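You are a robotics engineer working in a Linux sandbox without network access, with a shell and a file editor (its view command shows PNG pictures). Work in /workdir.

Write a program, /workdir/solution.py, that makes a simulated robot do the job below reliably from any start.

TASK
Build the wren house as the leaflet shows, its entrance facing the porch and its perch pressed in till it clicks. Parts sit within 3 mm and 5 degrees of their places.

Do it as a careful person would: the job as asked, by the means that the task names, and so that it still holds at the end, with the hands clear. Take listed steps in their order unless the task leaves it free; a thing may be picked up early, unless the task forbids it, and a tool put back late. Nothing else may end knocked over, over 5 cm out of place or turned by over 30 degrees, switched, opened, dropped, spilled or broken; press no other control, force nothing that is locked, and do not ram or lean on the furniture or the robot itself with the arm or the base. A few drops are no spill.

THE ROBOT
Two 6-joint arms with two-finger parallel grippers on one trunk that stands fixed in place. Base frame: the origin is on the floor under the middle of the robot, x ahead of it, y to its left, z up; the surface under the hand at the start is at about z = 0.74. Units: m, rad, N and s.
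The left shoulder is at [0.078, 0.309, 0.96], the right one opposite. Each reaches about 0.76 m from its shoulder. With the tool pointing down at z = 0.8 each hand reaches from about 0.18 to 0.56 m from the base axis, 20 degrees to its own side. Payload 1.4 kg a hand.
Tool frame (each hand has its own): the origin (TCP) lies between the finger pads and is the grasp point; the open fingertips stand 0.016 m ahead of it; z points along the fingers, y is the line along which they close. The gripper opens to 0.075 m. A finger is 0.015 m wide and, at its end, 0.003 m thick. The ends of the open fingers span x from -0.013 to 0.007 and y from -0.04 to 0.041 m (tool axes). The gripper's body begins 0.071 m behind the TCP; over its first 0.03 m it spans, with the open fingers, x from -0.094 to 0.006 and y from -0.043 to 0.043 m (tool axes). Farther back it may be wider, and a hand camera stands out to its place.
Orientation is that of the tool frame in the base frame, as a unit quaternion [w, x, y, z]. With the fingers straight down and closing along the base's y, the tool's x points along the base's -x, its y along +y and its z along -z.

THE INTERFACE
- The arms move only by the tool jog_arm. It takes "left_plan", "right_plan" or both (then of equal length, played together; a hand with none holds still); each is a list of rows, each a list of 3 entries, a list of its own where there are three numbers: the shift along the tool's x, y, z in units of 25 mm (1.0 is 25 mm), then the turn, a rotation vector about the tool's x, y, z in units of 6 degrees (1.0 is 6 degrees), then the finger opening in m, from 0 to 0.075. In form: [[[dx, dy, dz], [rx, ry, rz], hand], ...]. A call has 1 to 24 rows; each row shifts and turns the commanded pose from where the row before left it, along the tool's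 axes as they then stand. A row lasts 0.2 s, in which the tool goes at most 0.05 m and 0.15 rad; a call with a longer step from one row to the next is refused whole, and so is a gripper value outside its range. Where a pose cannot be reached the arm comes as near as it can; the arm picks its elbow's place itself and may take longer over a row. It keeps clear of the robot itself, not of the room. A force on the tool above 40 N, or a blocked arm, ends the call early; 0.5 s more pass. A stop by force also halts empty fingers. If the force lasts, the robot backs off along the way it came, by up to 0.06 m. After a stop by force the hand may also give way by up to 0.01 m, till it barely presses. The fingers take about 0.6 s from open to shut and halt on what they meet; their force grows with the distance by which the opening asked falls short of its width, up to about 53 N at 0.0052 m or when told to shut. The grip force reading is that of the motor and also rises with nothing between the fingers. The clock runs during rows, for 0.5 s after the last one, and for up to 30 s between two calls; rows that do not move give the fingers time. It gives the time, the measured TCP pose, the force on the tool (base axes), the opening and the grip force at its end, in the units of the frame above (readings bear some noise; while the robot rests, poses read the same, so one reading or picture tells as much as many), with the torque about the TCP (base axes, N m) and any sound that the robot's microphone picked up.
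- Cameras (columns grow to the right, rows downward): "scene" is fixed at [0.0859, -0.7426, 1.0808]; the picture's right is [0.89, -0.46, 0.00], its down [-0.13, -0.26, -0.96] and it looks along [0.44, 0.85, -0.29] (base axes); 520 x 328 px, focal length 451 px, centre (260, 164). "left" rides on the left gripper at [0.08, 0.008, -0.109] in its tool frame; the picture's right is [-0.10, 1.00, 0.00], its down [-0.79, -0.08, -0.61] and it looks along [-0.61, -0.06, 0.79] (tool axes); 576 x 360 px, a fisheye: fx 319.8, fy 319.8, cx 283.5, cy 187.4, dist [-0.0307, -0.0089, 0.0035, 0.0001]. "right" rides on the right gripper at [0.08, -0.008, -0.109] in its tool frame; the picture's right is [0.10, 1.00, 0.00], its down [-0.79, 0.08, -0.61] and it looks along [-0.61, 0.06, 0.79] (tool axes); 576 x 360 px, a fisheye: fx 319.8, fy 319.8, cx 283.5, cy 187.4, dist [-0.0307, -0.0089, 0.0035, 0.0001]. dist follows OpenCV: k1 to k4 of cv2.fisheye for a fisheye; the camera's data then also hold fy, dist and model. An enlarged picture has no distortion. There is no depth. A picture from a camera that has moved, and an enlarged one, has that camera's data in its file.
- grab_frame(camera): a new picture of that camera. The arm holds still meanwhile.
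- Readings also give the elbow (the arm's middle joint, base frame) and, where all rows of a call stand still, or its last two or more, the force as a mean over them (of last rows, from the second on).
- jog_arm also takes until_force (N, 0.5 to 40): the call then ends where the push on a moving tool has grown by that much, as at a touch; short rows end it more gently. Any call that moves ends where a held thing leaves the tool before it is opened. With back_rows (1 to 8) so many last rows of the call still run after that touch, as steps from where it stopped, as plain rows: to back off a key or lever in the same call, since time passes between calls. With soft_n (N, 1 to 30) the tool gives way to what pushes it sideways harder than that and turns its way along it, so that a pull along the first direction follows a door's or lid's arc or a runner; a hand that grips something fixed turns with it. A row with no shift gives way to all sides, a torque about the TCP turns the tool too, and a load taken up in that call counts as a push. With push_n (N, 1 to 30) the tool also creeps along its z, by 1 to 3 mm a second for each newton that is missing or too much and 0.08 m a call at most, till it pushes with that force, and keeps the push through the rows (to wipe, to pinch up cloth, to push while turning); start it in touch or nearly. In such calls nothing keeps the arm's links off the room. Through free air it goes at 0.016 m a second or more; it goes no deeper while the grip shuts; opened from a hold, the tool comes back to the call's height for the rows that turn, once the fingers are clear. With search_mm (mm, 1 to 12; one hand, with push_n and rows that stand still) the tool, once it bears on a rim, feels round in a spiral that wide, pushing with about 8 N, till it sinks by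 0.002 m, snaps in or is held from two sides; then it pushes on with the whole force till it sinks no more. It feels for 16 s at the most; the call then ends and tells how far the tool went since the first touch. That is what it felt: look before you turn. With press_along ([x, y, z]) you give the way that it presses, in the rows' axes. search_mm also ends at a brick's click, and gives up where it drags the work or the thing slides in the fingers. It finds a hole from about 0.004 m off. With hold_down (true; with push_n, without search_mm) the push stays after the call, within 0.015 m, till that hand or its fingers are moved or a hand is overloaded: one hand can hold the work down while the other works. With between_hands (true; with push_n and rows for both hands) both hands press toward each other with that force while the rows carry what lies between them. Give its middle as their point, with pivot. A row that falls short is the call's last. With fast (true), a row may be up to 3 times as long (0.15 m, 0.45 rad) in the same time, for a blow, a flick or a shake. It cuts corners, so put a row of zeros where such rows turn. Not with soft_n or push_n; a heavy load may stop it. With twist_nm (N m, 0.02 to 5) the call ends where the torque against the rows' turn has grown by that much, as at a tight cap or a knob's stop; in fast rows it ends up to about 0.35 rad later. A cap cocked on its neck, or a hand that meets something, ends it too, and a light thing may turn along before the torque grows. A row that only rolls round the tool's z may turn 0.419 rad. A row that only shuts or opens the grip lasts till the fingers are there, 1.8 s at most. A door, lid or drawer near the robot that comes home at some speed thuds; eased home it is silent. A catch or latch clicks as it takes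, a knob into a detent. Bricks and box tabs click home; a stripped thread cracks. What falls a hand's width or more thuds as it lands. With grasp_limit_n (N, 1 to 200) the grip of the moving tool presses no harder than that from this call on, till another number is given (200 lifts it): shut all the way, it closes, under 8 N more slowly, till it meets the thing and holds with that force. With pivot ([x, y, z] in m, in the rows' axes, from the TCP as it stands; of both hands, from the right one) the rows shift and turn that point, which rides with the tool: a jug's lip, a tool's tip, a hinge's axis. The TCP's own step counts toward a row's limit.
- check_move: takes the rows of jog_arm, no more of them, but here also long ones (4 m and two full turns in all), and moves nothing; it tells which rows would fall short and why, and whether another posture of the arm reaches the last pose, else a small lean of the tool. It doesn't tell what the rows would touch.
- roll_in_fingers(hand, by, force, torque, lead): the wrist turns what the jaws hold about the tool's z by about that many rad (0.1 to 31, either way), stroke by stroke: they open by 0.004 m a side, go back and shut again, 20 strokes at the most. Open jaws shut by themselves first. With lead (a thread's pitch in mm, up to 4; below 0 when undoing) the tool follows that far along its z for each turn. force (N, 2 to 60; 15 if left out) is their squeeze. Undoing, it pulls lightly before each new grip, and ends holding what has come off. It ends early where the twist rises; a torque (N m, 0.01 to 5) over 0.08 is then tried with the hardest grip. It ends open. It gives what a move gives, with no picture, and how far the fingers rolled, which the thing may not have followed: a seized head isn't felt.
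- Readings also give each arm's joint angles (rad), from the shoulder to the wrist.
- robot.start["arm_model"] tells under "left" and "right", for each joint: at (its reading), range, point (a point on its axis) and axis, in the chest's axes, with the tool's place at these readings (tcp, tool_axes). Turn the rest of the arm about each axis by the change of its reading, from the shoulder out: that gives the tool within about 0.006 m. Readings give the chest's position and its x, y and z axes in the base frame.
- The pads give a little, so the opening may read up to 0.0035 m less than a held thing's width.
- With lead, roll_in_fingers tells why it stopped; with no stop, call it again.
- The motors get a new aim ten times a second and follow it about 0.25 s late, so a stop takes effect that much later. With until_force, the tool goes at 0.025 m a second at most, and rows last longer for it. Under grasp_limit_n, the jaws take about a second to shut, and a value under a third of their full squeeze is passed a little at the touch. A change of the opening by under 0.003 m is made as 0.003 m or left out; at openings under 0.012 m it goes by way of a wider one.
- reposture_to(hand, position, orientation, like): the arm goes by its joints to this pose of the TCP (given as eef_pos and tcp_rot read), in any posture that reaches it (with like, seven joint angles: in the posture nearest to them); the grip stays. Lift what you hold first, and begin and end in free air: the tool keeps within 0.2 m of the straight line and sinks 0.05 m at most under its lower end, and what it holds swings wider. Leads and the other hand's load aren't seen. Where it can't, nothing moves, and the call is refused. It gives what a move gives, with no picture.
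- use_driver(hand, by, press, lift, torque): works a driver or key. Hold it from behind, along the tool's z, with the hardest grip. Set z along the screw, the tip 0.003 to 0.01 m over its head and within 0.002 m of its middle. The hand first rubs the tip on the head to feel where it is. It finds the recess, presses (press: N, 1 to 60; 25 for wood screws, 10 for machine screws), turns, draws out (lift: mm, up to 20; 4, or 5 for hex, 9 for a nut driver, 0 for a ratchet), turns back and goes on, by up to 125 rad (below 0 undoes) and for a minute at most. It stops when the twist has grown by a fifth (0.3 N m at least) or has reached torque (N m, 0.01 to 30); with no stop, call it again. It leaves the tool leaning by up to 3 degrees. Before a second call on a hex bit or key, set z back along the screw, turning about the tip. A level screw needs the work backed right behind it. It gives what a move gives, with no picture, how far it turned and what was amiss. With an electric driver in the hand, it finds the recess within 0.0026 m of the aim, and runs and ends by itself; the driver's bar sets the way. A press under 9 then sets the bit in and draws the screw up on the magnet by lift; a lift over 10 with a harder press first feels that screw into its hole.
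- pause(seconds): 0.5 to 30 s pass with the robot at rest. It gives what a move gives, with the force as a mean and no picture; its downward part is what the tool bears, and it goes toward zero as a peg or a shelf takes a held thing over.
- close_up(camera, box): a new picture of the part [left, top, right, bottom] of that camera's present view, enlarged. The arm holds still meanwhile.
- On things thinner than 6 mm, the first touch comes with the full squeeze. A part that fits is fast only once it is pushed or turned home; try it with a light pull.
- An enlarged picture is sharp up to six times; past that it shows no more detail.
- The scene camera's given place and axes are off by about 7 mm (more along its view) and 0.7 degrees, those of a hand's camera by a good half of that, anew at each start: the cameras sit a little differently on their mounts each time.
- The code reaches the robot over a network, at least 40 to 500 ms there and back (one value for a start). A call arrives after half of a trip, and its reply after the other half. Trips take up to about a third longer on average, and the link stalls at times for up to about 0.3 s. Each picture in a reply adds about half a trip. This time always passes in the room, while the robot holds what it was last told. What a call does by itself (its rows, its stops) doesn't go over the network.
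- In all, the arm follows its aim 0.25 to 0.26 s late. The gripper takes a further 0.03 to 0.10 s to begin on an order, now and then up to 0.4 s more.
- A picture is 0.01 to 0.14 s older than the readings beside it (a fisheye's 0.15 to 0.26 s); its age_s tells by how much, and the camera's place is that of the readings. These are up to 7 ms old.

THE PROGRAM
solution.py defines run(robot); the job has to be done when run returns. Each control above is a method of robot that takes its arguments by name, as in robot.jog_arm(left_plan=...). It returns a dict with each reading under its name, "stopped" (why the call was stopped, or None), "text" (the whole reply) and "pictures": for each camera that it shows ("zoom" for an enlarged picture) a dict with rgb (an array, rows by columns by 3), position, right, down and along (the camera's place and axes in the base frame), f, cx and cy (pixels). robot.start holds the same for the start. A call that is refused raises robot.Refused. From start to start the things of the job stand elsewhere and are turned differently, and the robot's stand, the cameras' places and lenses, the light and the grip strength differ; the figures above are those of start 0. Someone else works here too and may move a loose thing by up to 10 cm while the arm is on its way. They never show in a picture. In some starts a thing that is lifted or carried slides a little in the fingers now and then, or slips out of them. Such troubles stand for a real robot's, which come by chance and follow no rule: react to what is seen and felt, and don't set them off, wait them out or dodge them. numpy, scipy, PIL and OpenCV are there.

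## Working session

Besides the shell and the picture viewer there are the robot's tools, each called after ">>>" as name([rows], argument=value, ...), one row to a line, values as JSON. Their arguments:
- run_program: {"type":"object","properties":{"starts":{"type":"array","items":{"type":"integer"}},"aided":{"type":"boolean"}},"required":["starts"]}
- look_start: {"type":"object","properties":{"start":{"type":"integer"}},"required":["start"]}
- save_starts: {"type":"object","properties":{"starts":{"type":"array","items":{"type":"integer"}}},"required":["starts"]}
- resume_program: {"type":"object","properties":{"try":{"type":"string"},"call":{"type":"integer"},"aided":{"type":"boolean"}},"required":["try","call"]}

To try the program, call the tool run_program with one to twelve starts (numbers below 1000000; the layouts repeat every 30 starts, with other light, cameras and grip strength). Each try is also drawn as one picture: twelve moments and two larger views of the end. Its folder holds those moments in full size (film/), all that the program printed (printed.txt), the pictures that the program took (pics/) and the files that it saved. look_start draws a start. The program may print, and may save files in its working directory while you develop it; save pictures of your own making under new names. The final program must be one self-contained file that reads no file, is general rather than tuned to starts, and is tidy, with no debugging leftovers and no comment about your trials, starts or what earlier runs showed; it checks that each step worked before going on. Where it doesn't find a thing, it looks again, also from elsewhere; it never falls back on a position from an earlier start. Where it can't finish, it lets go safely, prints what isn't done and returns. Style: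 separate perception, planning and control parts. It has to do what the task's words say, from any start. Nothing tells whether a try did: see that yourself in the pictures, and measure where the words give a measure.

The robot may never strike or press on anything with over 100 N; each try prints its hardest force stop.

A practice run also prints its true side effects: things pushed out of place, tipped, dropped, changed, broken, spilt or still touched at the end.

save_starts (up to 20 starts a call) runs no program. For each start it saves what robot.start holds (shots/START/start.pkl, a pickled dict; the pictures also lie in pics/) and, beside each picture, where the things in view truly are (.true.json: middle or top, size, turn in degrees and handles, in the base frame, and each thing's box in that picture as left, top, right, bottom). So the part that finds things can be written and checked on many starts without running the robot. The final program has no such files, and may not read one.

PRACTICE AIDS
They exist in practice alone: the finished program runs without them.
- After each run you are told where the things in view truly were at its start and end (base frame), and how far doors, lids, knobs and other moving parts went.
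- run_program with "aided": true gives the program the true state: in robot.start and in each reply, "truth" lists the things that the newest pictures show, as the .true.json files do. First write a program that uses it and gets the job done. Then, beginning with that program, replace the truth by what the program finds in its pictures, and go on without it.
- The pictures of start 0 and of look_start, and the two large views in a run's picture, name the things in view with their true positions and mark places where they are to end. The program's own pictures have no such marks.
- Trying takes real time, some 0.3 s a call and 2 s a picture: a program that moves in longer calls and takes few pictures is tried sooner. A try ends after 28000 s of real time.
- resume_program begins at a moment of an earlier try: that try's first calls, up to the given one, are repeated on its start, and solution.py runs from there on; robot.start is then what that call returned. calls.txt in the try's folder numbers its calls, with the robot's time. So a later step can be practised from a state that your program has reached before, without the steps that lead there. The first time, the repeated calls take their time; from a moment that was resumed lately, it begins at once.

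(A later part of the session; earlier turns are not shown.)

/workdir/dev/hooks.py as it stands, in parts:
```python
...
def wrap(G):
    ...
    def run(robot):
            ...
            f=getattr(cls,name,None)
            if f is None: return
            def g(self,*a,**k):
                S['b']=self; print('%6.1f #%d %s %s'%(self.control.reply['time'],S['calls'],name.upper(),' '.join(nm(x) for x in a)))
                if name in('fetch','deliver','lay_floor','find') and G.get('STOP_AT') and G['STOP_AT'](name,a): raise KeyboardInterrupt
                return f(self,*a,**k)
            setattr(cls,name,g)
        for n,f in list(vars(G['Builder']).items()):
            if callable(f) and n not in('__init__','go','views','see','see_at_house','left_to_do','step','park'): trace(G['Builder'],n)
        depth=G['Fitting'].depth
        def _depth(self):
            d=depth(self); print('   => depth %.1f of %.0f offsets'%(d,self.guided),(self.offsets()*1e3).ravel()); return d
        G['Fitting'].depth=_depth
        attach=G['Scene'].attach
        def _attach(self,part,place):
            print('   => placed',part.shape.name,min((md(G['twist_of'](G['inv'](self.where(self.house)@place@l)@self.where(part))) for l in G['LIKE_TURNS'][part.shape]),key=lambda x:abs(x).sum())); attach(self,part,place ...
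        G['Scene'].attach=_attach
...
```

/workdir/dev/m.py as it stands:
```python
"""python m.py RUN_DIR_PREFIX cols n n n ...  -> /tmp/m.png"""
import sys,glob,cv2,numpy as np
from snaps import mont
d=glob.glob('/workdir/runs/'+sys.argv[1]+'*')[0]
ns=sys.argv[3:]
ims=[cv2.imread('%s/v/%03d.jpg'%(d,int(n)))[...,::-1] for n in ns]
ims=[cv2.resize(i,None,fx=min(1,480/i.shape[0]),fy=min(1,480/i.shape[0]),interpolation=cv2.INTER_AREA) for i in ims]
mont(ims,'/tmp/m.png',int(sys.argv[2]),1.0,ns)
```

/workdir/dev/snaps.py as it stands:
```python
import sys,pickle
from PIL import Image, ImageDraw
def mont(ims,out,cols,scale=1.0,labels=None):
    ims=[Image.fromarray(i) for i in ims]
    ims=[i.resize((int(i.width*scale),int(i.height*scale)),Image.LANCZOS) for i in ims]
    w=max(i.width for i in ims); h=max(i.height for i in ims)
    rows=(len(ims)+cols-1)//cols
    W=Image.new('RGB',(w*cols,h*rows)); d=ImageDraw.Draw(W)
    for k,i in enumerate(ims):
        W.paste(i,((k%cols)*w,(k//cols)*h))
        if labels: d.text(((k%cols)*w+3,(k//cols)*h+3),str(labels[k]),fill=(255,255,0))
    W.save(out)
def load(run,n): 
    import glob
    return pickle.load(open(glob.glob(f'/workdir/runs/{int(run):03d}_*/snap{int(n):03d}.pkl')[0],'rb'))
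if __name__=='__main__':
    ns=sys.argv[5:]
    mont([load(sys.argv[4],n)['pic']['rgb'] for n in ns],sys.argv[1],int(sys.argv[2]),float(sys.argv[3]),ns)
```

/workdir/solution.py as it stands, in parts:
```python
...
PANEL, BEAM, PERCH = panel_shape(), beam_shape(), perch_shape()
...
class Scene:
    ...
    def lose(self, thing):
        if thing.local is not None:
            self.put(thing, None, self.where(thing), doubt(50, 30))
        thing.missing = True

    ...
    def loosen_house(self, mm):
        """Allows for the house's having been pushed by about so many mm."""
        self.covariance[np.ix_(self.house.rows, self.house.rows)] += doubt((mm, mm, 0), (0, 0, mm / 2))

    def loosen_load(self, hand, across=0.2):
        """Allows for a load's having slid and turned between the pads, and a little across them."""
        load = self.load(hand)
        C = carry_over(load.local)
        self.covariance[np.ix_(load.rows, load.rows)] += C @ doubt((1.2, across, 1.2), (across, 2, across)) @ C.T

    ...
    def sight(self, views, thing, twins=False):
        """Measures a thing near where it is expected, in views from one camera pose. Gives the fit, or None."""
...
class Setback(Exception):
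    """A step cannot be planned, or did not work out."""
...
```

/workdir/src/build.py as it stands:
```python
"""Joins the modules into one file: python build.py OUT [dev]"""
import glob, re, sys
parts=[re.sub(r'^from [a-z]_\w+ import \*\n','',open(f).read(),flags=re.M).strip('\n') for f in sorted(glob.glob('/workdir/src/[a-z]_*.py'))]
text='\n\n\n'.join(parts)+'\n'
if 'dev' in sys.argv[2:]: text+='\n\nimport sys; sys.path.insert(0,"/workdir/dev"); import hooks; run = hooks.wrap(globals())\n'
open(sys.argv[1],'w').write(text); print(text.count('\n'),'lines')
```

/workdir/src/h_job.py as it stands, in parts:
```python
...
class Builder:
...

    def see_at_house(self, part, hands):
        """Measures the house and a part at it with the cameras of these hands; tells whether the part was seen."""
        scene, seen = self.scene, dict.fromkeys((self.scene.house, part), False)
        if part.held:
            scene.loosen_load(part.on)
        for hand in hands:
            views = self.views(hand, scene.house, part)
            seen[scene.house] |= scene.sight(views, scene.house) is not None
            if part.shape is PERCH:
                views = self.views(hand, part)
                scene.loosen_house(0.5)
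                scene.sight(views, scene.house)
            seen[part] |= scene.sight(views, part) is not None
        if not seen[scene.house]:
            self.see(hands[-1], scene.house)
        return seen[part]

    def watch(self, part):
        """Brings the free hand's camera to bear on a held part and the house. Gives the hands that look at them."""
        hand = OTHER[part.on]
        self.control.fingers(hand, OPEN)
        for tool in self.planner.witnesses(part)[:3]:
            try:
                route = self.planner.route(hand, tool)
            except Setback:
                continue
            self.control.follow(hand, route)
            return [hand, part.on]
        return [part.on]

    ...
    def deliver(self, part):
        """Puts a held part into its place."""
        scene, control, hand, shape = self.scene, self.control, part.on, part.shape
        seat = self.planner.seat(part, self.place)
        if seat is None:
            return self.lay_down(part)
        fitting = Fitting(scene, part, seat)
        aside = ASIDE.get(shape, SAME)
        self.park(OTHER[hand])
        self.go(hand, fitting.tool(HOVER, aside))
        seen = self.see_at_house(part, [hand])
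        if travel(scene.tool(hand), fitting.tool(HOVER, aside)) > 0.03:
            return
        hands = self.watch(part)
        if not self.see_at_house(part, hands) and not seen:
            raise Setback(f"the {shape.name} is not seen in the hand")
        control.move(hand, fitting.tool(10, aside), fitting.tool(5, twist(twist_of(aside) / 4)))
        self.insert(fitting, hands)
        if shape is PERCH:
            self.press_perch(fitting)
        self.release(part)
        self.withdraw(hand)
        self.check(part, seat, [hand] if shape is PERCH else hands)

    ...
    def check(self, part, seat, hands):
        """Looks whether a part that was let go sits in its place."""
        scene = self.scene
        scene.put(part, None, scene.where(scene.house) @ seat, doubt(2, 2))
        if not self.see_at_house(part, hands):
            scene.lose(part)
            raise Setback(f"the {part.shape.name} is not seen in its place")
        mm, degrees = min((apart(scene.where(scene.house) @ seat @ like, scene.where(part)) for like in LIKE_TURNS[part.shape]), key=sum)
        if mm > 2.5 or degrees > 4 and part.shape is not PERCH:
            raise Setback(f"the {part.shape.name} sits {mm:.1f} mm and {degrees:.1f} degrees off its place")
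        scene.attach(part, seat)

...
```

```bash
cd /workdir/runs; sed -n '/LAY_FLOOR/,/132.5/p' 021_start93/log.txt | cut -c1-170 | head -90
```

```text
  21.6 #17 LAY_FLOOR 
  21.6 #17 TAKE floor grip[   0.    62.8    4.  -180.     0.     0. ]
       r p[ 241.5 -410.1 1005.2] lag[ 3.5 -0.1 -0.2 -0.   0.2  0.5] F[ 0.5 -0.8 -0.8] gap 75.0   
       l p[ 239.4  349.6 1004.7] lag[-0.3 -0.2  0.1  0.2 -0.3 -0. ] F[ 0.2 -0.3  0.2] gap 21.6   
       l p[450.5  38.6 798. ] lag[-2.4 -1.9  0.1  0.1 -0.3  0.1] F[-0.3  0.1  0.6] gap 21.6   
         v010l sight floor ok 1.00/384 [0.9 3.8 0.1 0.3 0.2 0.1] s4
       l p[453.5  40.8 768. ] lag[-0.9  1.9 -1.  -0.3 -0.2  0.1] F[ 0.5 -0.6  0.9] gap 21.6   
         v011l sight floor ok 0.97/358 [-0.1  0.4 -0.2  0.1  0.1 -0. ] s1
       l p[452.9  40.8 761.3] lag[-0.9  1.2  0.7  0.  -0.1  0.2] F[-2.8  1.6  0.9] gap 21.6   
       l p[453.1  41.6 761.4] lag[-0.1  1.4  0.6 -0.1  0.1  0.1] F[ 2.  -1.2 -0.7] gap 21.6   
       l p[451.1  41.4 761.4] lag[-0.4 -0.6  0.6 -0.   0.1 -0.1] F[ 2.4 -0.3 -0.4] gap 21.6   
       l p[451.2  41.2 761.6] lag[-0.3  0.1 -0.2 -0.2 -0.1  0.1] F[ 2.1 -1.4  0.1] gap 14.4   
       l p[396.3  -1.2 762.2] lag[ 1.   0.8 -0.1  0.3  0.4  0.7] F[ 2.8 -2.1 -0.8] gap 14.4   
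  49.0 #28 RELEASE floor 
       l p[396.1  -1.5 761.7] lag[-0.  -0.3  0.4  0.  -0.  -0.5] F[ 2.7 -2.4 -0.6] gap 22.4   
  50.1 #29 WITHDRAW left 
       l p[397.6  -2.3 798.4] lag[-1.7 -0.  -0.6  0.1 -0.4 -0.1] F[-0.3 -0.5 -0.7] gap 22.4   
         v012l sight floor ok 0.99/385 [-0.8  0.2  0.8  0.1  0.1 -0.2] s0
  51.7 #31 FETCH plain gable
  51.7 #31 TAKE plain gable grip[  -0.    -6.3  143.3 -107.3  107.3   33.8]
       l p[582.2 317.5 944.3] lag[ 2.3  5.1 -1.8 -0.6  0.  -0.6] F[ 1.6  0.  -0.2] gap 22.4   
       l p[582.3 317.9 944.6] lag[-0.2  0.4 -0.1 -0.1 -0.   0.2] F[ 0.  -0.1 -0.6] gap 26.4   
         v013l sight rack ok 0.94/171 [-0.8 -1.2  0.3 -0.2  0.1 -0.1] s1
       l p[585.1 310.9 916.5] lag[-1.8 -1.6 -2.9  0.3 -0.3 -0.1] F[ 1.  -0.2  0.6] gap 26.4   
         v014l sight rack ok 0.92/263 [-0.6 -1.1 -0.2 -0.3  0.1 -0. ] s3
       l p[587.2 313.6 907.2] lag[-1.   1.   1.8 -0.2 -0.1 -0. ] F[ 2.  -0.5  1.5] gap 26.4   
       l p[586.2 312.7 907.3] lag[-0.2  0.2  1.  -0.1  0.1  0.1] F[3.3 0.6 1.9] gap 26.4   
       l p[586.9 312.2 908.9] lag[-1.4 -0.5 -0.9  0.  -0.4 -0.1] F[2.2 0.3 1.3] gap 4.8   
  62.5 #39 WITHDRAW left 
       l p[583.6 311.4 942.4] lag[ 3.9 -0.8  0.1  0.   1.   0. ] F[-0.7 -0.3 -1.2] gap 4.8   
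  64.1 #40 DELIVER plain gable
       l p[405.7  17.  933.7] lag[ 0.8 -1.3 -1.2  0.2  0.3  0.2] F[-3.   1.  -2.2] gap 4.8   
         v015l sight plain gable ok 0.88/157 [ 0.3  0.4 -0.   0.3 -0.   0.1] s0
!! the floor is not where it was
  69.4 #43 FIND floor
         v017l sight tray ok 0.86/160 [ 1.3 -0.3  0.8 -0.  -0.1 -0. ] s1
       l p[418.3  39.1 884.6] lag[-2.7  1.7  0.7 -0.4 -0.4  0.3] F[ 0.9 -0.7 -0.4] gap 4.8   
         v018l sight rack ok 0.98/96 [ 1.2 -0.8 -1.2 -0.1 -0.2  0. ] s1
         v018l sight tray ok 0.84/130 [ 1.3 -0.2  1.4  0.1 -0.1 -0.1] s2
       l p[394.2  92.9 920.8] lag[  4.2  46.7 -34.6  -4.2 -10.5  48.5] F[-2.2  1.5 -1.8] gap 4.8   
       l p[437.2  64.4 887.5] lag[-1.4 -4.7 -1.5  0.8 -0.8  0.5] F[-2.3  1.2 -0.5] gap 4.8   
         v019l sight rack ok 0.94/152 [ 1.4  0.  -0.8  0.  -0.2 -0. ] s2
         v019l sight tray ok 1.00/25 [ 0.4  0.2  0.6  0.  -0.  -0. ] s0
         v019l search floor FAIL 0.29/67  
       l p[379.3 143.1 930.4] lag[-0.8 -2.  -1.1  0.3 -0.2 -0.7] F[ 1.6 -0.9 -0.1] gap 4.8   
         v020l sight rack ok 0.97/92 [ 0.2  0.9  0.5  0.1 -0.  -0. ] s1
         v020l sight tray ok 0.85/104 [ 0.1 -2.  -0.2 -0.1  0.  -0.2] s2
       l p[ 247.7  408.8 1004.5] lag[-2.8 -1.2  0.7  0.1 -0.3  0.1] F[-1.3 -0.2 -0.4] gap 4.8   
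       r p[329.9 -39.4 957.2] lag[-0.3  0.6 -2.2 -0.2  0.1 -0.1] F[-0.3 -0.1  0.7] gap 75.0   
         v021r sight rack ok 0.98/55 [-0.5  1.5  1.3  0.1  0.1 -0.1] s1
         v021r sight tray ok 1.00/57 [-1.1 -1.2 -1.4 -0.2  0.1 -0.1] s3
         v021r search floor ok 1.00/479 [-0.1 -2.  -0.9 -0.5  0.3 -0.1] s-1
  95.2 #54 DELIVER plain gable
       r p[ 243.  -408.6 1003.7] lag[ 2.7  1.2  1.2 -0.1 -0.4 -0.2] F[ 1.6 -1.2  1. ] gap 75.0   
       l p[408.1  22.  934.5] lag[ 4.2 -1.4 -5.9 -0.9  0.1 -1.9] F[-2.3  1.1 -1.2] gap 4.8   
       l p[405.8  14.7 931.5] lag[-0.2  0.4  0.9 -0.3 -0.3 -0.2] F[ 0.2 -0.3 -0.7] gap 4.8   
         v022l sight plain gable ok 0.94/165 [0.  0.7 0.  0.3 0.  0. ] s0
!! the floor is not where it was
 106.2 #59 FIND floor
         v024l sight tray ok 0.86/143 [ 0.  -0.6 -0.2 -0.   0.  -0. ] s0
       l p[421.1  40.9 884.4] lag[-1.4  2.9  1.1 -0.4 -0.7  0.2] F[-0.5  0.6 -0.7] gap 4.8   
         v025l sight rack ok 0.95/91 [ 0.4 -0.  -0.4 -0.  -0.1 -0. ] s0
         v025l sight tray ok 0.87/131 [ 0.1 -0.1 -0.1 -0.  -0.  -0. ] s0
       l p[400.3  73.2 895.1] lag[13.3 31.5 -6.  -4.  -7.5 50.5] F[ 2.7 -0.5  0.4] gap 4.8   
       l p[436.1  67.5 884.2] lag[-2.1 -2.4  1.2  0.2 -1.1  0.3] F[ 1.4 -1.1 -0.8] gap 4.8   
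         v026l sight rack ok 1.00/147 [ 0.4  0.  -0.   0.  -0.   0. ] s0
         v026l search floor FAIL 0.13/34  
       l p[381.6 146.4 930.4] lag[-0.4 -0.3 -1.4  0.1 -0.2 -0.5] F[ 1.6 -1.  -0.7] gap 4.8   
         v027l sight rack ok 0.95/92 [ 0.8  0.5 -0.   0.  -0.1 -0.1] s1
         v027l sight tray ok 0.88/125 [ 0.1 -0.8  0.1 -0.  -0.  -0.1] s1
       l p[ 248.1  408.3 1005.3] lag[-2.9 -1.5 -0.3  0.2 -0.4  0.1] F[ 0.4 -0.1 -2. ] gap 4.8   
       r p[331.  -39.2 958.1] lag[-1.2 -0.1 -3.1 -0.1 -0.4  0. ] F[ 1.   0.8 -0.3] gap 75.0   
         v028r sight rack ok 1.00/61 [-1.1  1.8  2.1  0.2  0.2 -0.1] s2
         v028r sight tray ok 1.00/57 [-0.3 -0.7 -0.6 -0.1  0.1 -0.1] s1
         v028r search floor ok 1.00/482 [ 0.4  0.1  0.3  0.  -0.  -0. ] s-1
 132.5 #70 DELIVER plain gable
```

```bash
cd /workdir/dev; python m.py 021_start93 2 14 15 16 18; sed -n '/274.2 #173/,/305.3/p' ../runs/021_start92/log.txt | cut -c1-150 | head -40
```

```text
 274.2 #173 DELIVER roof panel
       l p[426.3 123.5 894.7] lag[ 2.9  3.5  2.7 -0.3  0.1 -0.3] F[ 3.   0.2 -0.2] gap 58.8   
       l p[426.2 123.6 894.5] lag[ 3.1  3.6  2.8 -0.3  0.2 -0.3] F[ 2.2 -0.3 -0.5] gap 58.8   
         v062l sight roof panel ok 0.53/107 [ 0.3 -2.1 -4.  -5.2  0.1 -0. ] s8
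!! the floor is not where it was
 282.4 #177 FIND floor
       l p[416.  208.8 931.2] lag[-1.5 -0.3 -1.5  0.  -0.6  0.1] F[ 1.5 -1.4 -0.4] gap 58.8   
         v065l sight tray ok 0.87/122 [ 0.9 -1.8  1.  -0.1 -0.2 -0.1] s2
       l p[453.6 225.3 903.2] lag[-2.9  3.  -1.9 -0.  -0.2  0.1] F[-1.  -0.5  0.4] gap 58.8   
         v066l sight tray ok 0.74/40 [ 0.5 -1.5  0.8 -0.1 -0.1 -0.1] s1
       l p[327.4 250.9 899.8] lag[ 1.7 -1.8 -0.9  0.4  0.2 -0.2] F[1.  0.4 0.3] gap 58.8   
         v067l sight tray ok 0.76/112 [ 0.5  0.3  0.9  0.1 -0.1 -0. ] s1
       l p[ 245.1  408.6 1003.6] lag[ 0.2 -1.3  1.4  0.4 -0.3 -0.1] F[-1.1 -0.7 -0.6] gap 58.8   
       r p[328.7 -39.5 955.1] lag[ 0.6  1.2 -0.1 -0.3 -0.1 -0.1] F[-2.3 -1.  -0.3] gap 27.0   
       r p[328.9 -39.2 954.6] lag[-0.3  0.1  0.5 -0.  -0.   0. ] F[-1.6 -1.6 -0.7] gap 75.0   
         v068r sight rack ok 1.00/46 [-0.1  0.6  0.3  0.   0.  -0. ] s0
         v068r sight tray ok 0.99/70 [ 0.4  0.   0.1 -0.  -0.  -0. ] s0
         v068r search floor FAIL 0.25/164  
       r p[ 415.3 -219.1  960.3] lag[-0.3  0.9 -0.2  0.5 -0.2  0.2] F[0.7 0.8 0.1] gap 75.0   
         v069r sight tray ok 1.00/88 [-0.7 -0.3 -0.2 -0.   0.1  0.1] s2
         v069r search floor ok 0.93/568 [-0.3 -0.7  0.1  0.1 -0.4  0.1] s-1
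 305.3 #190 DELIVER roof panel
```

View /tmp/m.png

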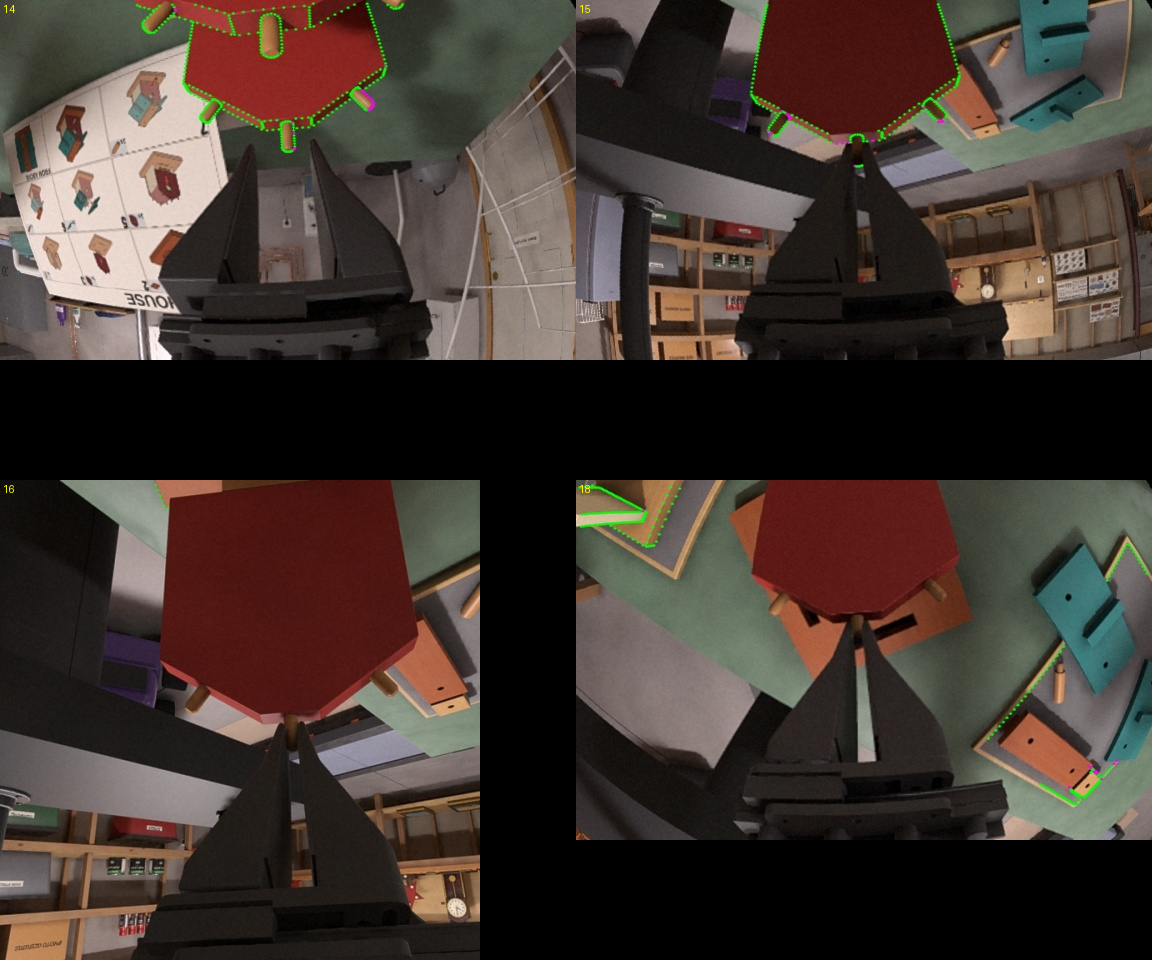

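```bash
cd /workdir/runs/021_start91; ls; cat printed.txt | head; tail -3 calls.txt; ls film | head -20; cat ../../src/e_reach.py | sed -n 100,206p
```

```text
calls.txt
end.pkl
film
film.png
log.txt
pics
printed.txt
solution.py
start.pkl
v
the roof panel lies otherwise than it seemed
275 448.0 s jog_arm
276 449.2 s jog_arm
277 453.4 s jog_arm
00_0s.png
01_24s.png
02_55s.png
03_72s.png
04_97s.png
05_126s.png
06_161s.png
07_202s.png
08_253s.png
09_305s.png
10_377s.png
11_454s.png
    for side in (-1, 1):
        for z in (16, 12, 6, -2, -12, -24, -36, -48, -61):
            back, thick = (np.interp(-z, -FINGER[:, 0], FINGER[:, k]) for k in (1, 2))
            spare = np.interp(-z, (-6, 60), (1.2, 4))
            for x in np.linspace(back, 6, 2 + int((6 - back) / (10 + 3 * spare))):
                rows += [(x, side * (spare - 1.2), z, spare, side), (x, side * thick, z, spare, side)]
    rows += [(x, y, -83, 17, 0) for x in (-86, -58, -30, -2) for y in (-38, 0, 38)]
    rows += [(-44, 0, -125, 38, 0), (0, 0, -112, 12, 0), (25, 0, -112, 12, 0), (50, 0, -112, 13, 0), (82, 0, -112, 25, 0)]
    rows = np.array(rows, float)
    return rows[:, :3] * MM, rows[:, 3] * MM, rows[:, 4]


HAND_CENTRES, HAND_RADII, HAND_SIDES = hand_spheres()


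def hand_centres(tools, gaps):
    opened = np.multiply.outer(np.broadcast_to(gaps, len(tools)) / 2, np.outer(HAND_SIDES, (0, 1, 0)))
    return apply(tools, HAND_CENTRES + opened)


def clearance(centres, radii, bodies, cap=0.02):
    """For each row of spheres, its least distance to the bodies, a list of (shape, pose), up to cap."""
    radii = np.broadcast_to(radii, centres.shape[1])
    least = np.full(len(centres), cap)
    lo, hi = (centres - radii[:, None]).min(1) - cap, (centres + radii[:, None]).max(1) + cap
    for shape, T in bodies:
        corners = apply(T, np.vstack(shape.corners))
        near = np.flatnonzero(((lo < corners.max(0)) & (hi > corners.min(0))).all(1))
        local = apply(inv(T), centres[near])
        outside = np.linalg.norm(local - np.clip(local, shape.lo, shape.hi), axis=2)
        row, column = np.nonzero(outside < radii + cap)
        if len(row):
            inside = np.min([(local[row, column] @ p[:, :3].T + p[:, 3]).max(1) for p in shape.solids], axis=0)
            distance = np.where(outside[row, column] > 0, np.maximum(inside, outside[row, column]), inside)
            np.minimum.at(least, near[row], distance - radii[column])
    return least


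class Grips:
    """The ways to take a part: the tool's poses in its frame, the widths held, the openings before, and costs."""

    def __init__(self, shape, rows):
        tools, widths, openings, costs = (np.array(column) for column in zip(*rows))
        if len(LIKE_TURNS[shape]) == 1:
            tools = np.concatenate([tools, [self.flipped(T) for T in tools]])
            widths, openings, costs = (np.tile(a, 2) for a in (widths, openings, costs))
        self.tools, self.widths, self.openings, self.costs = tools, widths * MM, openings * MM, costs
        if shape is not FLOOR:
            keep = clearance(hand_centres(tools, self.widths + 3 * MM), HAND_RADII, [(shape, SAME)]) > 0
            self.tools, self.widths, self.openings, self.costs = (
                a[keep] for a in (self.tools, self.widths, self.openings, self.costs))

    @staticmethod
    def flipped(T):
        """The same grip with the camera on the other side."""
        touch = apply(T, (0, 0, 0.011)) * [1, 1, 0]
        return pose(None, touch) @ turn("z", 180) @ pose(None, -touch) @ T


def pinch(x, y, tip, heading, tilt):
    """The tool from above, its pads at x, y and its lowest point at the height tip; tilt raises the camera's side."""
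    T = turn("z", heading) @ DOWN @ turn("y", tilt)
    ends = apply(T, np.array([(6, 0, 16), (-5, 0, 16), (-8.5, 0, 12)]) * MM)
    return pose(T[:3, :3], np.array([x, y, tip]) * MM - np.r_[apply(T, (0, 0, 0.011))[:2], ends[:, 2].min()])


def grip_table():
    def lean(tilt):
        return 0.3 * (tilt / 40) ** 2

    def board(spots):
        return [(pinch(x, 0, tip, 0, t), 10, 34, lean(t) + abs(x) / 60) for x, tip in spots for t in range(-60, 46, 15)]

    gable = board([(0, 99), (-24, 93), (24, 93), (-42, 72), (42, 72)])
    gable += [(pinch(0, 0, RIDGE + 1.6, 90, t), 6, 26, 1.2 + lean(t)) for t in (-35, -25, -15)]
    tilts = (-45, -35, -25, -12, 0, 12, 24, 34)
    panel = [(pinch(x, 0, 10.3, 0, t), 14, 34, lean(t) + abs(x) / 80) for x in (-22, -4, 8) for t in tilts]
    panel += [(pinch(-9, 0, 10.3, 90, t), 60, 75, 0.5 + lean(t)) for t in tilts[:-1]]
    beam = [(pinch(0, y, 9, 90, t), 46, 64, lean(t) + abs(y) / 80) for y in (-25, 0, 25) for t in tilts]
    perch = [(pinch(-17, 0, -4.4, 180, t), 12, 26, lean(t - 35)) for t in (26, 32, 37, 45, 52)]
    perch += [(pinch(x, 0, -4.4, heading, t), 12, opening, extra + lean(t)) for heading in (0, 180) for t in (-40, -20, 0)
              for x, opening, extra in ((-17, 26, 0.3), (-7, 20, 0.8), (-29, 20, 0.8))]
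    perch += [(pinch(-13.5, 0, -4.4, heading, t), 45, 56, 1 + lean(t)) for heading in (90, -90) for t in (-35, -20, 0)]
    floor = [(pinch(x, y, -12, heading, t), width, width + 7.5, lean(2 * t) + extra)
             for x, y, heading, width, extra in ((-65.25, 0, 90, 19.5, 0), (65.25, 0, 90, 19.5, 0),
                                                 (0, 62.75, 0, 14.5, 0), (0, -77.75, 0, 44.5, 0.1))
             for t in (-35, -20, 0)]
    table = {PLAIN: gable, ENTRANCE: gable, WALL: board([(0, 66), (-24, 66), (24, 66)]), PANEL: panel, BEAM: beam,
             PERCH: perch, FLOOR: floor}
    return {shape: Grips(shape, rows) for shape, rows in table.items()}


def finished_house(*but):
    """(shape, pose) of the floor and of all that goes on it but for these shapes, in the floor's frame."""
    return [(FLOOR, SAME)] + [(shape, place) for shape in PLACES if shape not in but for place in PLACES[shape]]


def backing_poses():
    """Tool poses, in the floor's frame, with the shut fingers just behind the plain gable, opposite the perch."""
    tools = np.array([shift(0, 57, PERCH_HEIGHT) @ turn("z", swing) @ turn("x", 90 + slant) @ turn("z", roll) @ shift(z=-16)
                      for swing in (-50, -25, 0, 25, 50) for slant in (20, 32, 44, 56) for roll in range(0, 360, 30)])
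    back = shift(y=5) @ tools
    ground = [(FURNITURE[1][0], shift(-500, 0, -BENCH - 18))]
    return tools[clearance(hand_centres(back, 0.0), HAND_RADII, finished_house() + ground) > 0]


GRIPS, BACKINGS = grip_table(), backing_poses()
```

```bash
cd /workdir/src; python - <<'E'
s=open('h_job.py').read()
old=s[s.index('    def see_at_house'):s.index('    def watch')]
new='''    def see_at_house(self, part, hands):
        """Measures the house and a part at it with the cameras of these hands. Gives those of the two that were seen."""
        scene, seen = self.scene, set()
        if part.held:
            scene.loosen_load(part.on)
        for hand in hands:
            views = self.views(hand, scene.house, part)
            if scene.sight(views, scene.house):
                seen.add(scene.house)
            if part.shape is PERCH:
                views = self.views(hand, part)
                scene.loosen_house(0.5)
                scene.sight(views, scene.house)
            if scene.sight(views, part):
                seen.add(part)
        return seen

    def require(self, thing, seen):
        if thing not in seen:
            if not thing.held:
                self.scene.lose(thing)
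            raise Setback(f"the {thing.shape.name} is not seen where it should be")

'''
s=s.replace(old,new)
s=s.replace('''        if not self.see_at_house(part, hands) and not seen:
            raise Setback(f"the {shape.name} is not seen in the hand")
''','''        seen |= self.see_at_house(part, hands)
        self.require(scene.house, seen)
        self.require(part, seen)
''')
s=s.replace('''        if not self.see_at_house(part, hands):
            scene.lose(part)
            raise Setback(f"the {part.shape.name} is not seen in its place")
''','''        self.require(part, self.see_at_house(part, hands))
''')
open('h_job.py','w').write(s)
E
sed -i "s/'see_at_house','left_to_do'/'see_at_house','require','left_to_do'/" ../dev/hooks.py
python build.py ../solution.py dev; ls ../dev/KEEP; df -h /workdir | tail -1; du -sh /workdir/runs
```

```text
2231 lines
../dev/KEEP
/dev/vda        252G  4.0G   78G   5% /
1.5G	/workdir/runs
```

>>> run_program(starts=[96,97,98,99,100,101,102,104,105,106,122,123])

```text
start 96: the program ran to its end; ended at 526 s after 339 calls; force stops 0; side effects: none; picture: runs/022_start96/film.png
truly, at the start (base frame, m): wren house floor middle [0.525, 0.112, 0.749], turned 14.0 degrees; plain gable middle [0.601, 0.359, 0.828], turned -83.0 degrees; entrance gable middle [0.532, 0.351, 0.828], turned -83.0 degrees; wren house wall middle [0.457, 0.342, 0.803], turned -83.0 degrees; roof panel middle [0.559, -0.081, 0.759], turned 77.0 degrees; wren house wall middle [0.388, 0.334, 0.803], turned -83.0 degrees; roof panel middle [0.519, -0.242, 0.759], turned -93.0 degrees; ridge beam middle [0.39, -0.085, 0.758], turned -141.0 degrees; perch middle [0.5, -0.172, 0.755], turned 100.0 degrees; roof parts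 board middle [0.467, -0.178, 0.751], turned -93.0 degrees; slotted wall board middle [0.492, 0.346, 0.752], turned -83.0 degrees
truly, at the end (base frame, m): wren house floor middle [0.421, 0.107, 0.749], turned 30.0 degrees; plain gable middle [0.389, 0.163, 0.821], turned -150.0 degrees; entrance gable middle [0.437, 0.077, 0.821], turned 30.0 degrees; wren house wall middle [0.457, 0.145, 0.796], turned 120.0 degrees; roof panel middle [0.458, 0.146, 0.868], turned 30.0 degrees; wren house wall middle [0.369, 0.095, 0.796], turned 120.0 degrees; roof panel middle [0.368, 0.095, 0.868], turned -150.0 degrees; ridge beam middle [0.412, 0.12, 0.892], turned -151.0 degrees; perch middle [0.447, 0.061, 0.794], turned 32.0 degrees; slotted wall board middle [0.492, 0.346, 0.752], turned -83.0 degrees; roof parts board middle [0.468, -0.178, 0.751], turned -93.0 degrees

start 97: the program ran to its end; ended at 434 s after 299 calls; force stops 0; side effects: none; picture: runs/022_start97/film.png
truly, at the start (base frame, m): wren house floor middle [0.385, 0.09, 0.749], turned 21.0 degrees; plain gable middle [0.449, 0.358, 0.828], turned -103.0 degrees; entrance gable middle [0.381, 0.373, 0.828], turned -103.0 degrees; wren house wall middle [0.308, 0.39, 0.803], turned -103.0 degrees; roof panel middle [0.393, -0.099, 0.759], turned 85.0 degrees; wren house wall middle [0.239, 0.406, 0.803], turned -103.0 degrees; roof panel middle [0.417, -0.268, 0.759], turned 171.0 degrees; ridge beam middle [0.247, -0.146, 0.758], turned -4.0 degrees; perch middle [0.293, -0.08, 0.755], turned 125.0 degrees; roof parts board middle [0.344, -0.188, 0.751], turned -94.0 degrees; slotted wall board middle [0.342, 0.382, 0.752], turned -103.0 degrees; wren house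 leaflet middle [0.663, 0.07, 0.873], turned -95.0 degrees
truly, at the end (base frame, m): wren house floor middle [0.384, 0.092, 0.749], turned 21.0 degrees; plain gable middle [0.361, 0.152, 0.821], turned -159.0 degrees; entrance gable middle [0.396, 0.059, 0.821], turned 21.0 degrees; wren house wall middle [0.425, 0.124, 0.796], turned 111.0 degrees; roof panel middle [0.426, 0.125, 0.868], turned 21.0 degrees; wren house wall middle [0.332, 0.088, 0.796], turned 111.0 degrees; roof panel middle [0.33, 0.087, 0.868], turned -159.0 degrees; ridge beam middle [0.378, 0.106, 0.892], turned 21.0 degrees; perch middle [0.403, 0.042, 0.794], turned 22.0 degrees; slotted wall board middle [0.342, 0.382, 0.752], turned -103.0 degrees; roof parts board middle [0.344, -0.188, 0.751], turned -94.0 degrees

start 98: the program ran to its end; ended at 436 s after 330 calls; force stops 0; side effects: none; picture: runs/022_start98/film.png
truly, at the start (base frame, m): wren house floor middle [0.439, 0.061, 0.749], turned -158.0 degrees; plain gable middle [0.552, 0.29, 0.828], turned -90.0 degrees; entrance gable middle [0.482, 0.29, 0.828], turned -90.0 degrees; wren house wall middle [0.407, 0.29, 0.803], turned -90.0 degrees; roof panel middle [0.48, -0.215, 0.759], turned 17.0 degrees; wren house wall middle [0.337, 0.29, 0.803], turned -90.0 degrees; roof panel middle [0.485, -0.365, 0.759], turned -96.0 degrees; ridge beam middle [0.341, -0.254, 0.758], turned -6.0 degrees; perch middle [0.376, -0.351, 0.755], turned 5.0 degrees; roof parts board middle [0.436, -0.299, 0.751], turned -96.0 degrees; slotted wall board middle [0.442, 0.29, 0.752], turned -90.0 degrees
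truly, at the end (base frame, m): wren house floor middle [0.357, 0.022, 0.749], turned 166.0 degrees; plain gable middle [0.341, -0.04, 0.821], turned 166.0 degrees; entrance gable middle [0.366, 0.056, 0.821], turned 166.0 degrees; wren house wall middle [0.305, 0.02, 0.796], turned -104.0 degrees; roof panel middle [0.403, -0.005, 0.868], turned -14.0 degrees; wren house wall middle [0.402, -0.004, 0.796], turned -104.0 degrees; roof panel middle [0.304, 0.02, 0.868], turned 166.0 degrees; ridge beam middle [0.354, 0.008, 0.892], turned -14.0 degrees; perch middle [0.37, 0.074, 0.794], turned 166.0 degrees; roof parts board middle [0.436, -0.299, 0.751], turned -96.0 degrees; slotted wall board middle [0.442, 0.29, 0.752], turned -90.0 degrees
the perch is not to be found

start 99: the program ran to its end; ended at 385 s after 271 calls; force stops 0; side effects: none; picture: runs/022_start99/film.png
truly, at the start (base frame, m): wren house floor middle [0.285, -0.022, 0.749], turned 66.0 degrees; plain gable middle [0.447, 0.227, 0.828], turned -95.0 degrees; entrance gable middle [0.377, 0.233, 0.828], turned -95.0 degrees; wren house wall middle [0.303, 0.239, 0.803], turned -95.0 degrees; roof panel middle [0.422, -0.237, 0.759], turned 90.0 degrees; wren house wall middle [0.233, 0.244, 0.803], turned -95.0 degrees; roof panel middle [0.44, -0.387, 0.759], turned -118.0 degrees; ridge beam middle [0.238, -0.269, 0.758], turned -3.0 degrees; perch middle [0.328, -0.413, 0.755], turned -122.0 degrees; roof parts board middle [0.336, -0.309, 0.751], turned -93.0 degrees; slotted wall board middle [0.337, 0.236, 0.752], turned -95.0 degrees; wren house leaflet middle [0.657, -0.078, 0.873], turned -90.0 degrees
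truly, at the end (base frame, m): wren house floor middle [0.309, -0.059, 0.749], turned 1.0 degrees; plain gable middle [0.308, 0.006, 0.821], turned 1.0 degrees; entrance gable middle [0.31, -0.094, 0.821], turned 1.0 degrees; wren house wall middle [0.359, -0.043, 0.796], turned -89.0 degrees; roof panel middle [0.36, -0.043, 0.868], turned 1.0 degrees; wren house wall middle [0.258, -0.045, 0.796], turned -89.0 degrees; roof panel middle [0.257, -0.045, 0.868], turned -179.0 degrees; ridge beam middle [0.308, -0.044, 0.892], turned 1.0 degrees; perch middle [0.31, -0.112, 0.794], turned 1.0 degrees; roof parts board middle [0.336, -0.309, 0.751], turned -93.0 degrees; slotted wall board middle [0.337, 0.236, 0.752], turned -95.0 degrees

start 100: the program ran to its end; ended at 477 s after 285 calls; force stops 0; side effects: none; picture: runs/022_start100/film.png
truly, at the start (base frame, m): wren house floor middle [0.462, 0.196, 0.749], turned 26.0 degrees; plain gable middle [0.602, 0.44, 0.828], turned -90.0 degrees; entrance gable middle [0.532, 0.44, 0.828], turned -90.0 degrees; wren house wall middle [0.457, 0.44, 0.803], turned -90.0 degrees; roof panel middle [0.527, -0.019, 0.759], turned -20.0 degrees; wren house wall middle [0.387, 0.44, 0.803], turned -90.0 degrees; roof panel middle [0.568, -0.177, 0.759], turned 78.0 degrees; ridge beam middle [0.408, -0.065, 0.758], turned -3.0 degrees; perch middle [0.394, -0.225, 0.755], turned 89.0 degrees; slotted wall board middle [0.492, 0.44, 0.752], turned -90.0 degrees; roof parts board middle [0.485, -0.122, 0.751], turned -92.0 degrees
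truly, at the end (base frame, m): wren house floor middle [0.462, 0.197, 0.749], turned 26.0 degrees; plain gable middle [0.435, 0.255, 0.821], turned -154.0 degrees; entrance gable middle [0.477, 0.166, 0.821], turned 26.0 degrees; wren house wall middle [0.501, 0.232, 0.796], turned 116.0 degrees; roof panel middle [0.502, 0.233, 0.868], turned 25.0 degrees; wren house wall middle [0.411, 0.189, 0.796], turned 116.0 degrees; roof panel middle [0.41, 0.188, 0.868], turned -155.0 degrees; ridge beam middle [0.456, 0.21, 0.892], turned 25.0 degrees; perch middle [0.485, 0.149, 0.794], turned -154.0 degrees; slotted wall board middle [0.492, 0.44, 0.752], turned -90.0 degrees
the perch lies otherwise than it seemed

start 101: the program ran to its end; ended at 411 s after 296 calls; force stops 0; side effects: none; picture: runs/022_start101/film.png
truly, at the start (base frame, m): wren house floor middle [0.451, 0.011, 0.749], turned -80.0 degrees; plain gable middle [0.55, 0.325, 0.828], turned -90.0 degrees; entrance gable middle [0.48, 0.324, 0.828], turned -90.0 degrees; wren house wall middle [0.405, 0.324, 0.803], turned -90.0 degrees; roof panel middle [0.487, -0.216, 0.759], turned -89.0 degrees; wren house wall middle [0.335, 0.323, 0.803], turned -90.0 degrees; roof panel middle [0.511, -0.355, 0.759], turned 156.0 degrees; ridge beam middle [0.334, -0.216, 0.758], turned -156.0 degrees; perch middle [0.365, -0.377, 0.755], turned 104.0 degrees; slotted wall board middle [0.44, 0.324, 0.752], turned -90.0 degrees; roof parts board middle [0.433, -0.276, 0.751], turned -89.0 degrees
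truly, at the end (base frame, m): wren house floor middle [0.363, 0.036, 0.749], turned 152.0 degrees; plain gable middle [0.333, -0.02, 0.821], turned -28.0 degrees; entrance gable middle [0.379, 0.067, 0.821], turned 152.0 degrees; roof panel middle [0.402, 0.0, 0.868], turned -28.0 degrees; wren house wall middle [0.401, 0.0, 0.796], turned 62.0 degrees; roof panel middle [0.31, 0.047, 0.868], turned 152.0 degrees; ridge beam middle [0.355, 0.024, 0.892], turned -28.0 degrees; perch middle [0.388, 0.084, 0.794], turned 153.0 degrees; slotted wall board middle [0.44, 0.324, 0.752], turned -90.0 degrees; roof parts board middle [0.433, -0.276, 0.751], turned -89.0 degrees
the perch lies otherwise than it seemed

start 102: the program ran to its end; ended at 482 s after 384 calls; force stops 0; side effects: none; picture: runs/022_start102/film.png
truly, at the start (base frame, m): wren house floor middle [0.389, -0.002, 0.749], turned -41.0 degrees; plain gable middle [0.552, 0.24, 0.828], turned -90.0 degrees; entrance gable middle [0.482, 0.24, 0.828], turned -90.0 degrees; wren house wall middle [0.407, 0.24, 0.803], turned -90.0 degrees; roof panel middle [0.524, -0.244, 0.759], turned -101.0 degrees; wren house wall middle [0.337, 0.24, 0.803], turned -90.0 degrees; roof panel middle [0.517, -0.4, 0.759], turned 112.0 degrees; ridge beam middle [0.356, -0.212, 0.758], turned 141.0 degrees; perch middle [0.387, -0.335, 0.755], turned 173.0 degrees; slotted wall board middle [0.442, 0.24, 0.752], turned -90.0 degrees; roof parts board middle [0.439, -0.312, 0.751], turned -90.0 degrees
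truly, at the end (base frame, m): wren house floor middle [0.383, 0.007, 0.749], turned 164.0 degrees; plain gable middle [0.365, -0.055, 0.821], turned -16.0 degrees; entrance gable middle [0.392, 0.04, 0.821], turned 164.0 degrees; wren house wall middle [0.33, 0.006, 0.796], turned -106.0 degrees; roof panel middle [0.428, -0.022, 0.868], turned -16.0 degrees; roof panel middle [0.329, 0.006, 0.868], turned 164.0 degrees; ridge beam middle [0.378, -0.008, 0.892], turned 164.0 degrees; perch middle [0.397, 0.058, 0.794], turned -16.0 degrees; roof parts board middle [0.439, -0.312, 0.751], turned -90.0 degrees; slotted wall board middle [0.442, 0.24, 0.752], turned -90.0 degrees

start 104: the program ran to its end; ended at 447 s after 279 calls; force stops 0; side effects: none; picture: runs/022_start104/film.png
truly, at the start (base frame, m): wren house floor middle [0.475, 0.039, 0.749], turned -149.0 degrees; plain gable middle [0.548, 0.347, 0.828], turned -90.0 degrees; entrance gable middle [0.478, 0.347, 0.828], turned -90.0 degrees; wren house wall middle [0.403, 0.347, 0.803], turned -90.0 degrees; roof panel middle [0.483, -0.153, 0.759], turned -86.0 degrees; wren house wall middle [0.333, 0.347, 0.803], turned -90.0 degrees; roof panel middle [0.473, -0.307, 0.759], turned 79.0 degrees; ridge beam middle [0.354, -0.191, 0.758], turned -2.0 degrees; perch middle [0.423, -0.229, 0.755], turned 53.0 degrees; roof parts board middle [0.452, -0.23, 0.751], turned -92.0 degrees; slotted wall board middle [0.438, 0.347, 0.752], turned -90.0 degrees
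truly, at the end (base frame, m): wren house floor middle [0.397, 0.098, 0.749], turned 46.0 degrees; plain gable middle [0.351, 0.142, 0.821], turned 46.0 degrees; entrance gable middle [0.421, 0.073, 0.821], turned 46.0 degrees; roof panel middle [0.422, 0.145, 0.868], turned 46.0 degrees; wren house wall middle [0.351, 0.072, 0.796], turned 136.0 degrees; roof panel middle [0.35, 0.071, 0.868], turned -134.0 degrees; ridge beam middle [0.386, 0.108, 0.892], turned 46.0 degrees; perch middle [0.435, 0.06, 0.794], turned -134.0 degrees; slotted wall board middle [0.438, 0.347, 0.752], turned -90.0 degrees; roof parts board middle [0.452, -0.23, 0.751], turned -92.0 degrees
the perch is not seen where it should be
no grip on the perch leads to its place
no grip on the perch leads to its place
no grip on the perch leads to its place
no grip on the perch leads to its place
no grip on the perch leads to its place

start 105: the program ran to its end; ended at 401 s after 317 calls; force stops 0; side effects: none; picture: runs/022_start105/film.png
truly, at the start (base frame, m): wren house floor middle [0.469, 0.113, 0.749], turned 74.0 degrees; plain gable middle [0.498, 0.351, 0.828], turned -92.0 degrees; entrance gable middle [0.428, 0.353, 0.828], turned -92.0 degrees; wren house wall middle [0.353, 0.356, 0.803], turned -92.0 degrees; roof panel middle [0.419, -0.149, 0.759], turned -8.0 degrees; wren house wall middle [0.283, 0.358, 0.803], turned -92.0 degrees; roof panel middle [0.461, -0.315, 0.759], turned 89.0 degrees; ridge beam middle [0.268, -0.15, 0.758], turned -169.0 degrees; perch middle [0.288, -0.301, 0.755], turned 52.0 degrees; slotted wall board middle [0.388, 0.354, 0.752], turned -92.0 degrees; roof parts board middle [0.376, -0.249, 0.751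], turned -84.0 degrees
truly, at the end (base frame, m): wren house floor middle [0.401, 0.096, 0.749], turned 46.0 degrees; plain gable middle [0.355, 0.142, 0.821], turned 46.0 degrees; entrance gable middle [0.427, 0.071, 0.821], turned 45.0 degrees; roof panel middle [0.427, 0.143, 0.868], turned 45.0 degrees; wren house wall middle [0.356, 0.071, 0.796], turned 136.0 degrees; roof panel middle [0.355, 0.07, 0.868], turned -135.0 degrees; ridge beam middle [0.39, 0.106, 0.892], turned -135.0 degrees; perch middle [0.288, -0.301, 0.755], turned 52.0 degrees; slotted wall board middle [0.388, 0.354, 0.752], turned -92.0 degrees; roof parts board middle [0.376, -0.249, 0.751], turned -84.0 degrees
the roof panel slipped out of the fingers
the ridge beam slipped out of the fingers
the fingers missed the perch
the fingers missed the perch
the fingers missed the perch
the fingers missed the perch

start 106: the program ran to its end; ended at 433 s after 344 calls; force stops 0; side effects: none; picture: runs/022_start106/film.png
truly, at the start (base frame, m): wren house floor middle [0.508, 0.176, 0.749], turned 100.0 degrees; plain gable middle [0.552, 0.39, 0.828], turned -90.0 degrees; entrance gable middle [0.482, 0.39, 0.828], turned -90.0 degrees; wren house wall middle [0.407, 0.39, 0.803], turned -90.0 degrees; roof panel middle [0.5, -0.114, 0.759], turned 88.0 degrees; wren house wall middle [0.337, 0.39, 0.803], turned -90.0 degrees; roof panel middle [0.509, -0.275, 0.759], turned 104.0 degrees; ridge beam middle [0.342, -0.135, 0.758], turned 0.0 degrees; perch middle [0.389, -0.131, 0.755], turned -35.0 degrees; roof parts board middle [0.442, -0.17, 0.751], turned -90.0 degrees; slotted wall board middle [0.442, 0.39, 0.752], turned -90.0 degrees
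truly, at the end (base frame, m): wren house floor middle [0.434, 0.141, 0.749], turned 61.0 degrees; plain gable middle [0.378, 0.172, 0.821], turned -119.0 degrees; entrance gable middle [0.465, 0.124, 0.821], turned 61.0 degrees; roof panel middle [0.447, 0.193, 0.868], turned 61.0 degrees; wren house wall middle [0.397, 0.105, 0.796], turned 151.0 degrees; roof panel middle [0.396, 0.103, 0.868], turned -119.0 degrees; ridge beam middle [0.421, 0.148, 0.892], turned 61.0 degrees; perch middle [0.481, 0.115, 0.794], turned -119.0 degrees; slotted wall board middle [0.442, 0.39, 0.752], turned -90.0 degrees; roof parts board middle [0.442, -0.17, 0.751], turned -90.0 degrees
the roof panel slipped out of the fingers

start 122: the program ran to its end; ended at 435 s after 237 calls; force stops 0; side effects: wren perch is still touched; picture: runs/022_start122/film.png
truly, at the start (base frame, m): wren house floor middle [0.368, 0.057, 0.749], turned 31.0 degrees; plain gable middle [0.448, 0.349, 0.828], turned -82.0 degrees; entrance gable middle [0.379, 0.34, 0.828], turned -82.0 degrees; wren house wall middle [0.305, 0.329, 0.803], turned -82.0 degrees; roof panel middle [0.374, -0.161, 0.759], turned 82.0 degrees; wren house wall middle [0.235, 0.318, 0.803], turned -82.0 degrees; roof panel middle [0.409, -0.286, 0.759], turned -106.0 degrees; ridge beam middle [0.244, -0.185, 0.758], turned -1.0 degrees; perch middle [0.237, -0.3, 0.776], turned 89.0 degrees; roof parts board middle [0.343, -0.222, 0.751], turned -91.0 degrees; slotted wall board middle [0.339, 0.334, 0.752], turned -82.0 degrees; wren house leaflet middle [0.652, -0.03, 0.873], turned -78.0 degrees
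truly, at the end (base frame, m): wren house floor middle [0.368, 0.057, 0.749], turned 31.0 degrees; plain gable middle [0.335, 0.113, 0.821], turned 31.0 degrees; entrance gable middle [0.386, 0.027, 0.821], turned 31.0 degrees; wren house wall middle [0.317, 0.045, 0.796], turned -59.0 degrees; roof panel middle [0.404, 0.097, 0.868], turned 31.0 degrees; roof panel middle [0.316, 0.044, 0.868], turned -149.0 degrees; ridge beam middle [0.36, 0.069, 0.892], turned 31.0 degrees; perch middle [0.242, -0.408, 0.99], turned 17.0 degrees; slotted wall board middle [0.339, 0.334, 0.752], turned -82.0 degrees; roof parts board middle [0.343, -0.222, 0.751], turned -91.0 degrees
a straight move is out of reach
the perch can be laid down nowhere
the perch can be laid down nowhere
the perch can be laid down nowhere
the perch can be laid down nowhere
the perch can be laid down nowhere

start 123: the program ran to its end; ended at 455 s after 312 calls; force stops 0; side effects: none; picture: runs/022_start123/film.png
truly, at the start (base frame, m): wren house floor middle [0.53, 0.018, 0.749], turned 85.0 degrees; plain gable middle [0.602, 0.29, 0.828], turned -90.0 degrees; entrance gable middle [0.532, 0.29, 0.828], turned -90.0 degrees; wren house wall middle [0.457, 0.29, 0.803], turned -90.0 degrees; roof panel middle [0.533, -0.181, 0.759], turned -10.0 degrees; wren house wall middle [0.387, 0.29, 0.803], turned -90.0 degrees; roof panel middle [0.515, -0.367, 0.759], turned -63.0 degrees; ridge beam middle [0.395, -0.249, 0.758], turned -1.0 degrees; perch middle [0.462, -0.187, 0.755], turned -44.0 degrees; slotted wall board middle [0.492, 0.29, 0.752], turned -90.0 degrees; roof parts board middle [0.494, -0.286, 0.751], turned -91.0 degrees
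truly, at the end (base frame, m): wren house floor middle [0.441, 0.049, 0.749], turned 148.0 degrees; plain gable middle [0.407, -0.006, 0.821], turned 148.0 degrees; entrance gable middle [0.46, 0.078, 0.821], turned 148.0 degrees; roof panel middle [0.39, 0.063, 0.868], turned 148.0 degrees; wren house wall middle [0.475, 0.009, 0.796], turned 58.0 degrees; roof panel middle [0.477, 0.008, 0.868], turned -32.0 degrees; ridge beam middle [0.434, 0.035, 0.892], turned -33.0 degrees; perch middle [0.47, 0.094, 0.794], turned 148.0 degrees; slotted wall board middle [0.492, 0.29, 0.752], turned -90.0 degrees; roof parts board middle [0.494, -0.286, 0.751], turned -91.0 degrees
the roof panel is not where it was
```

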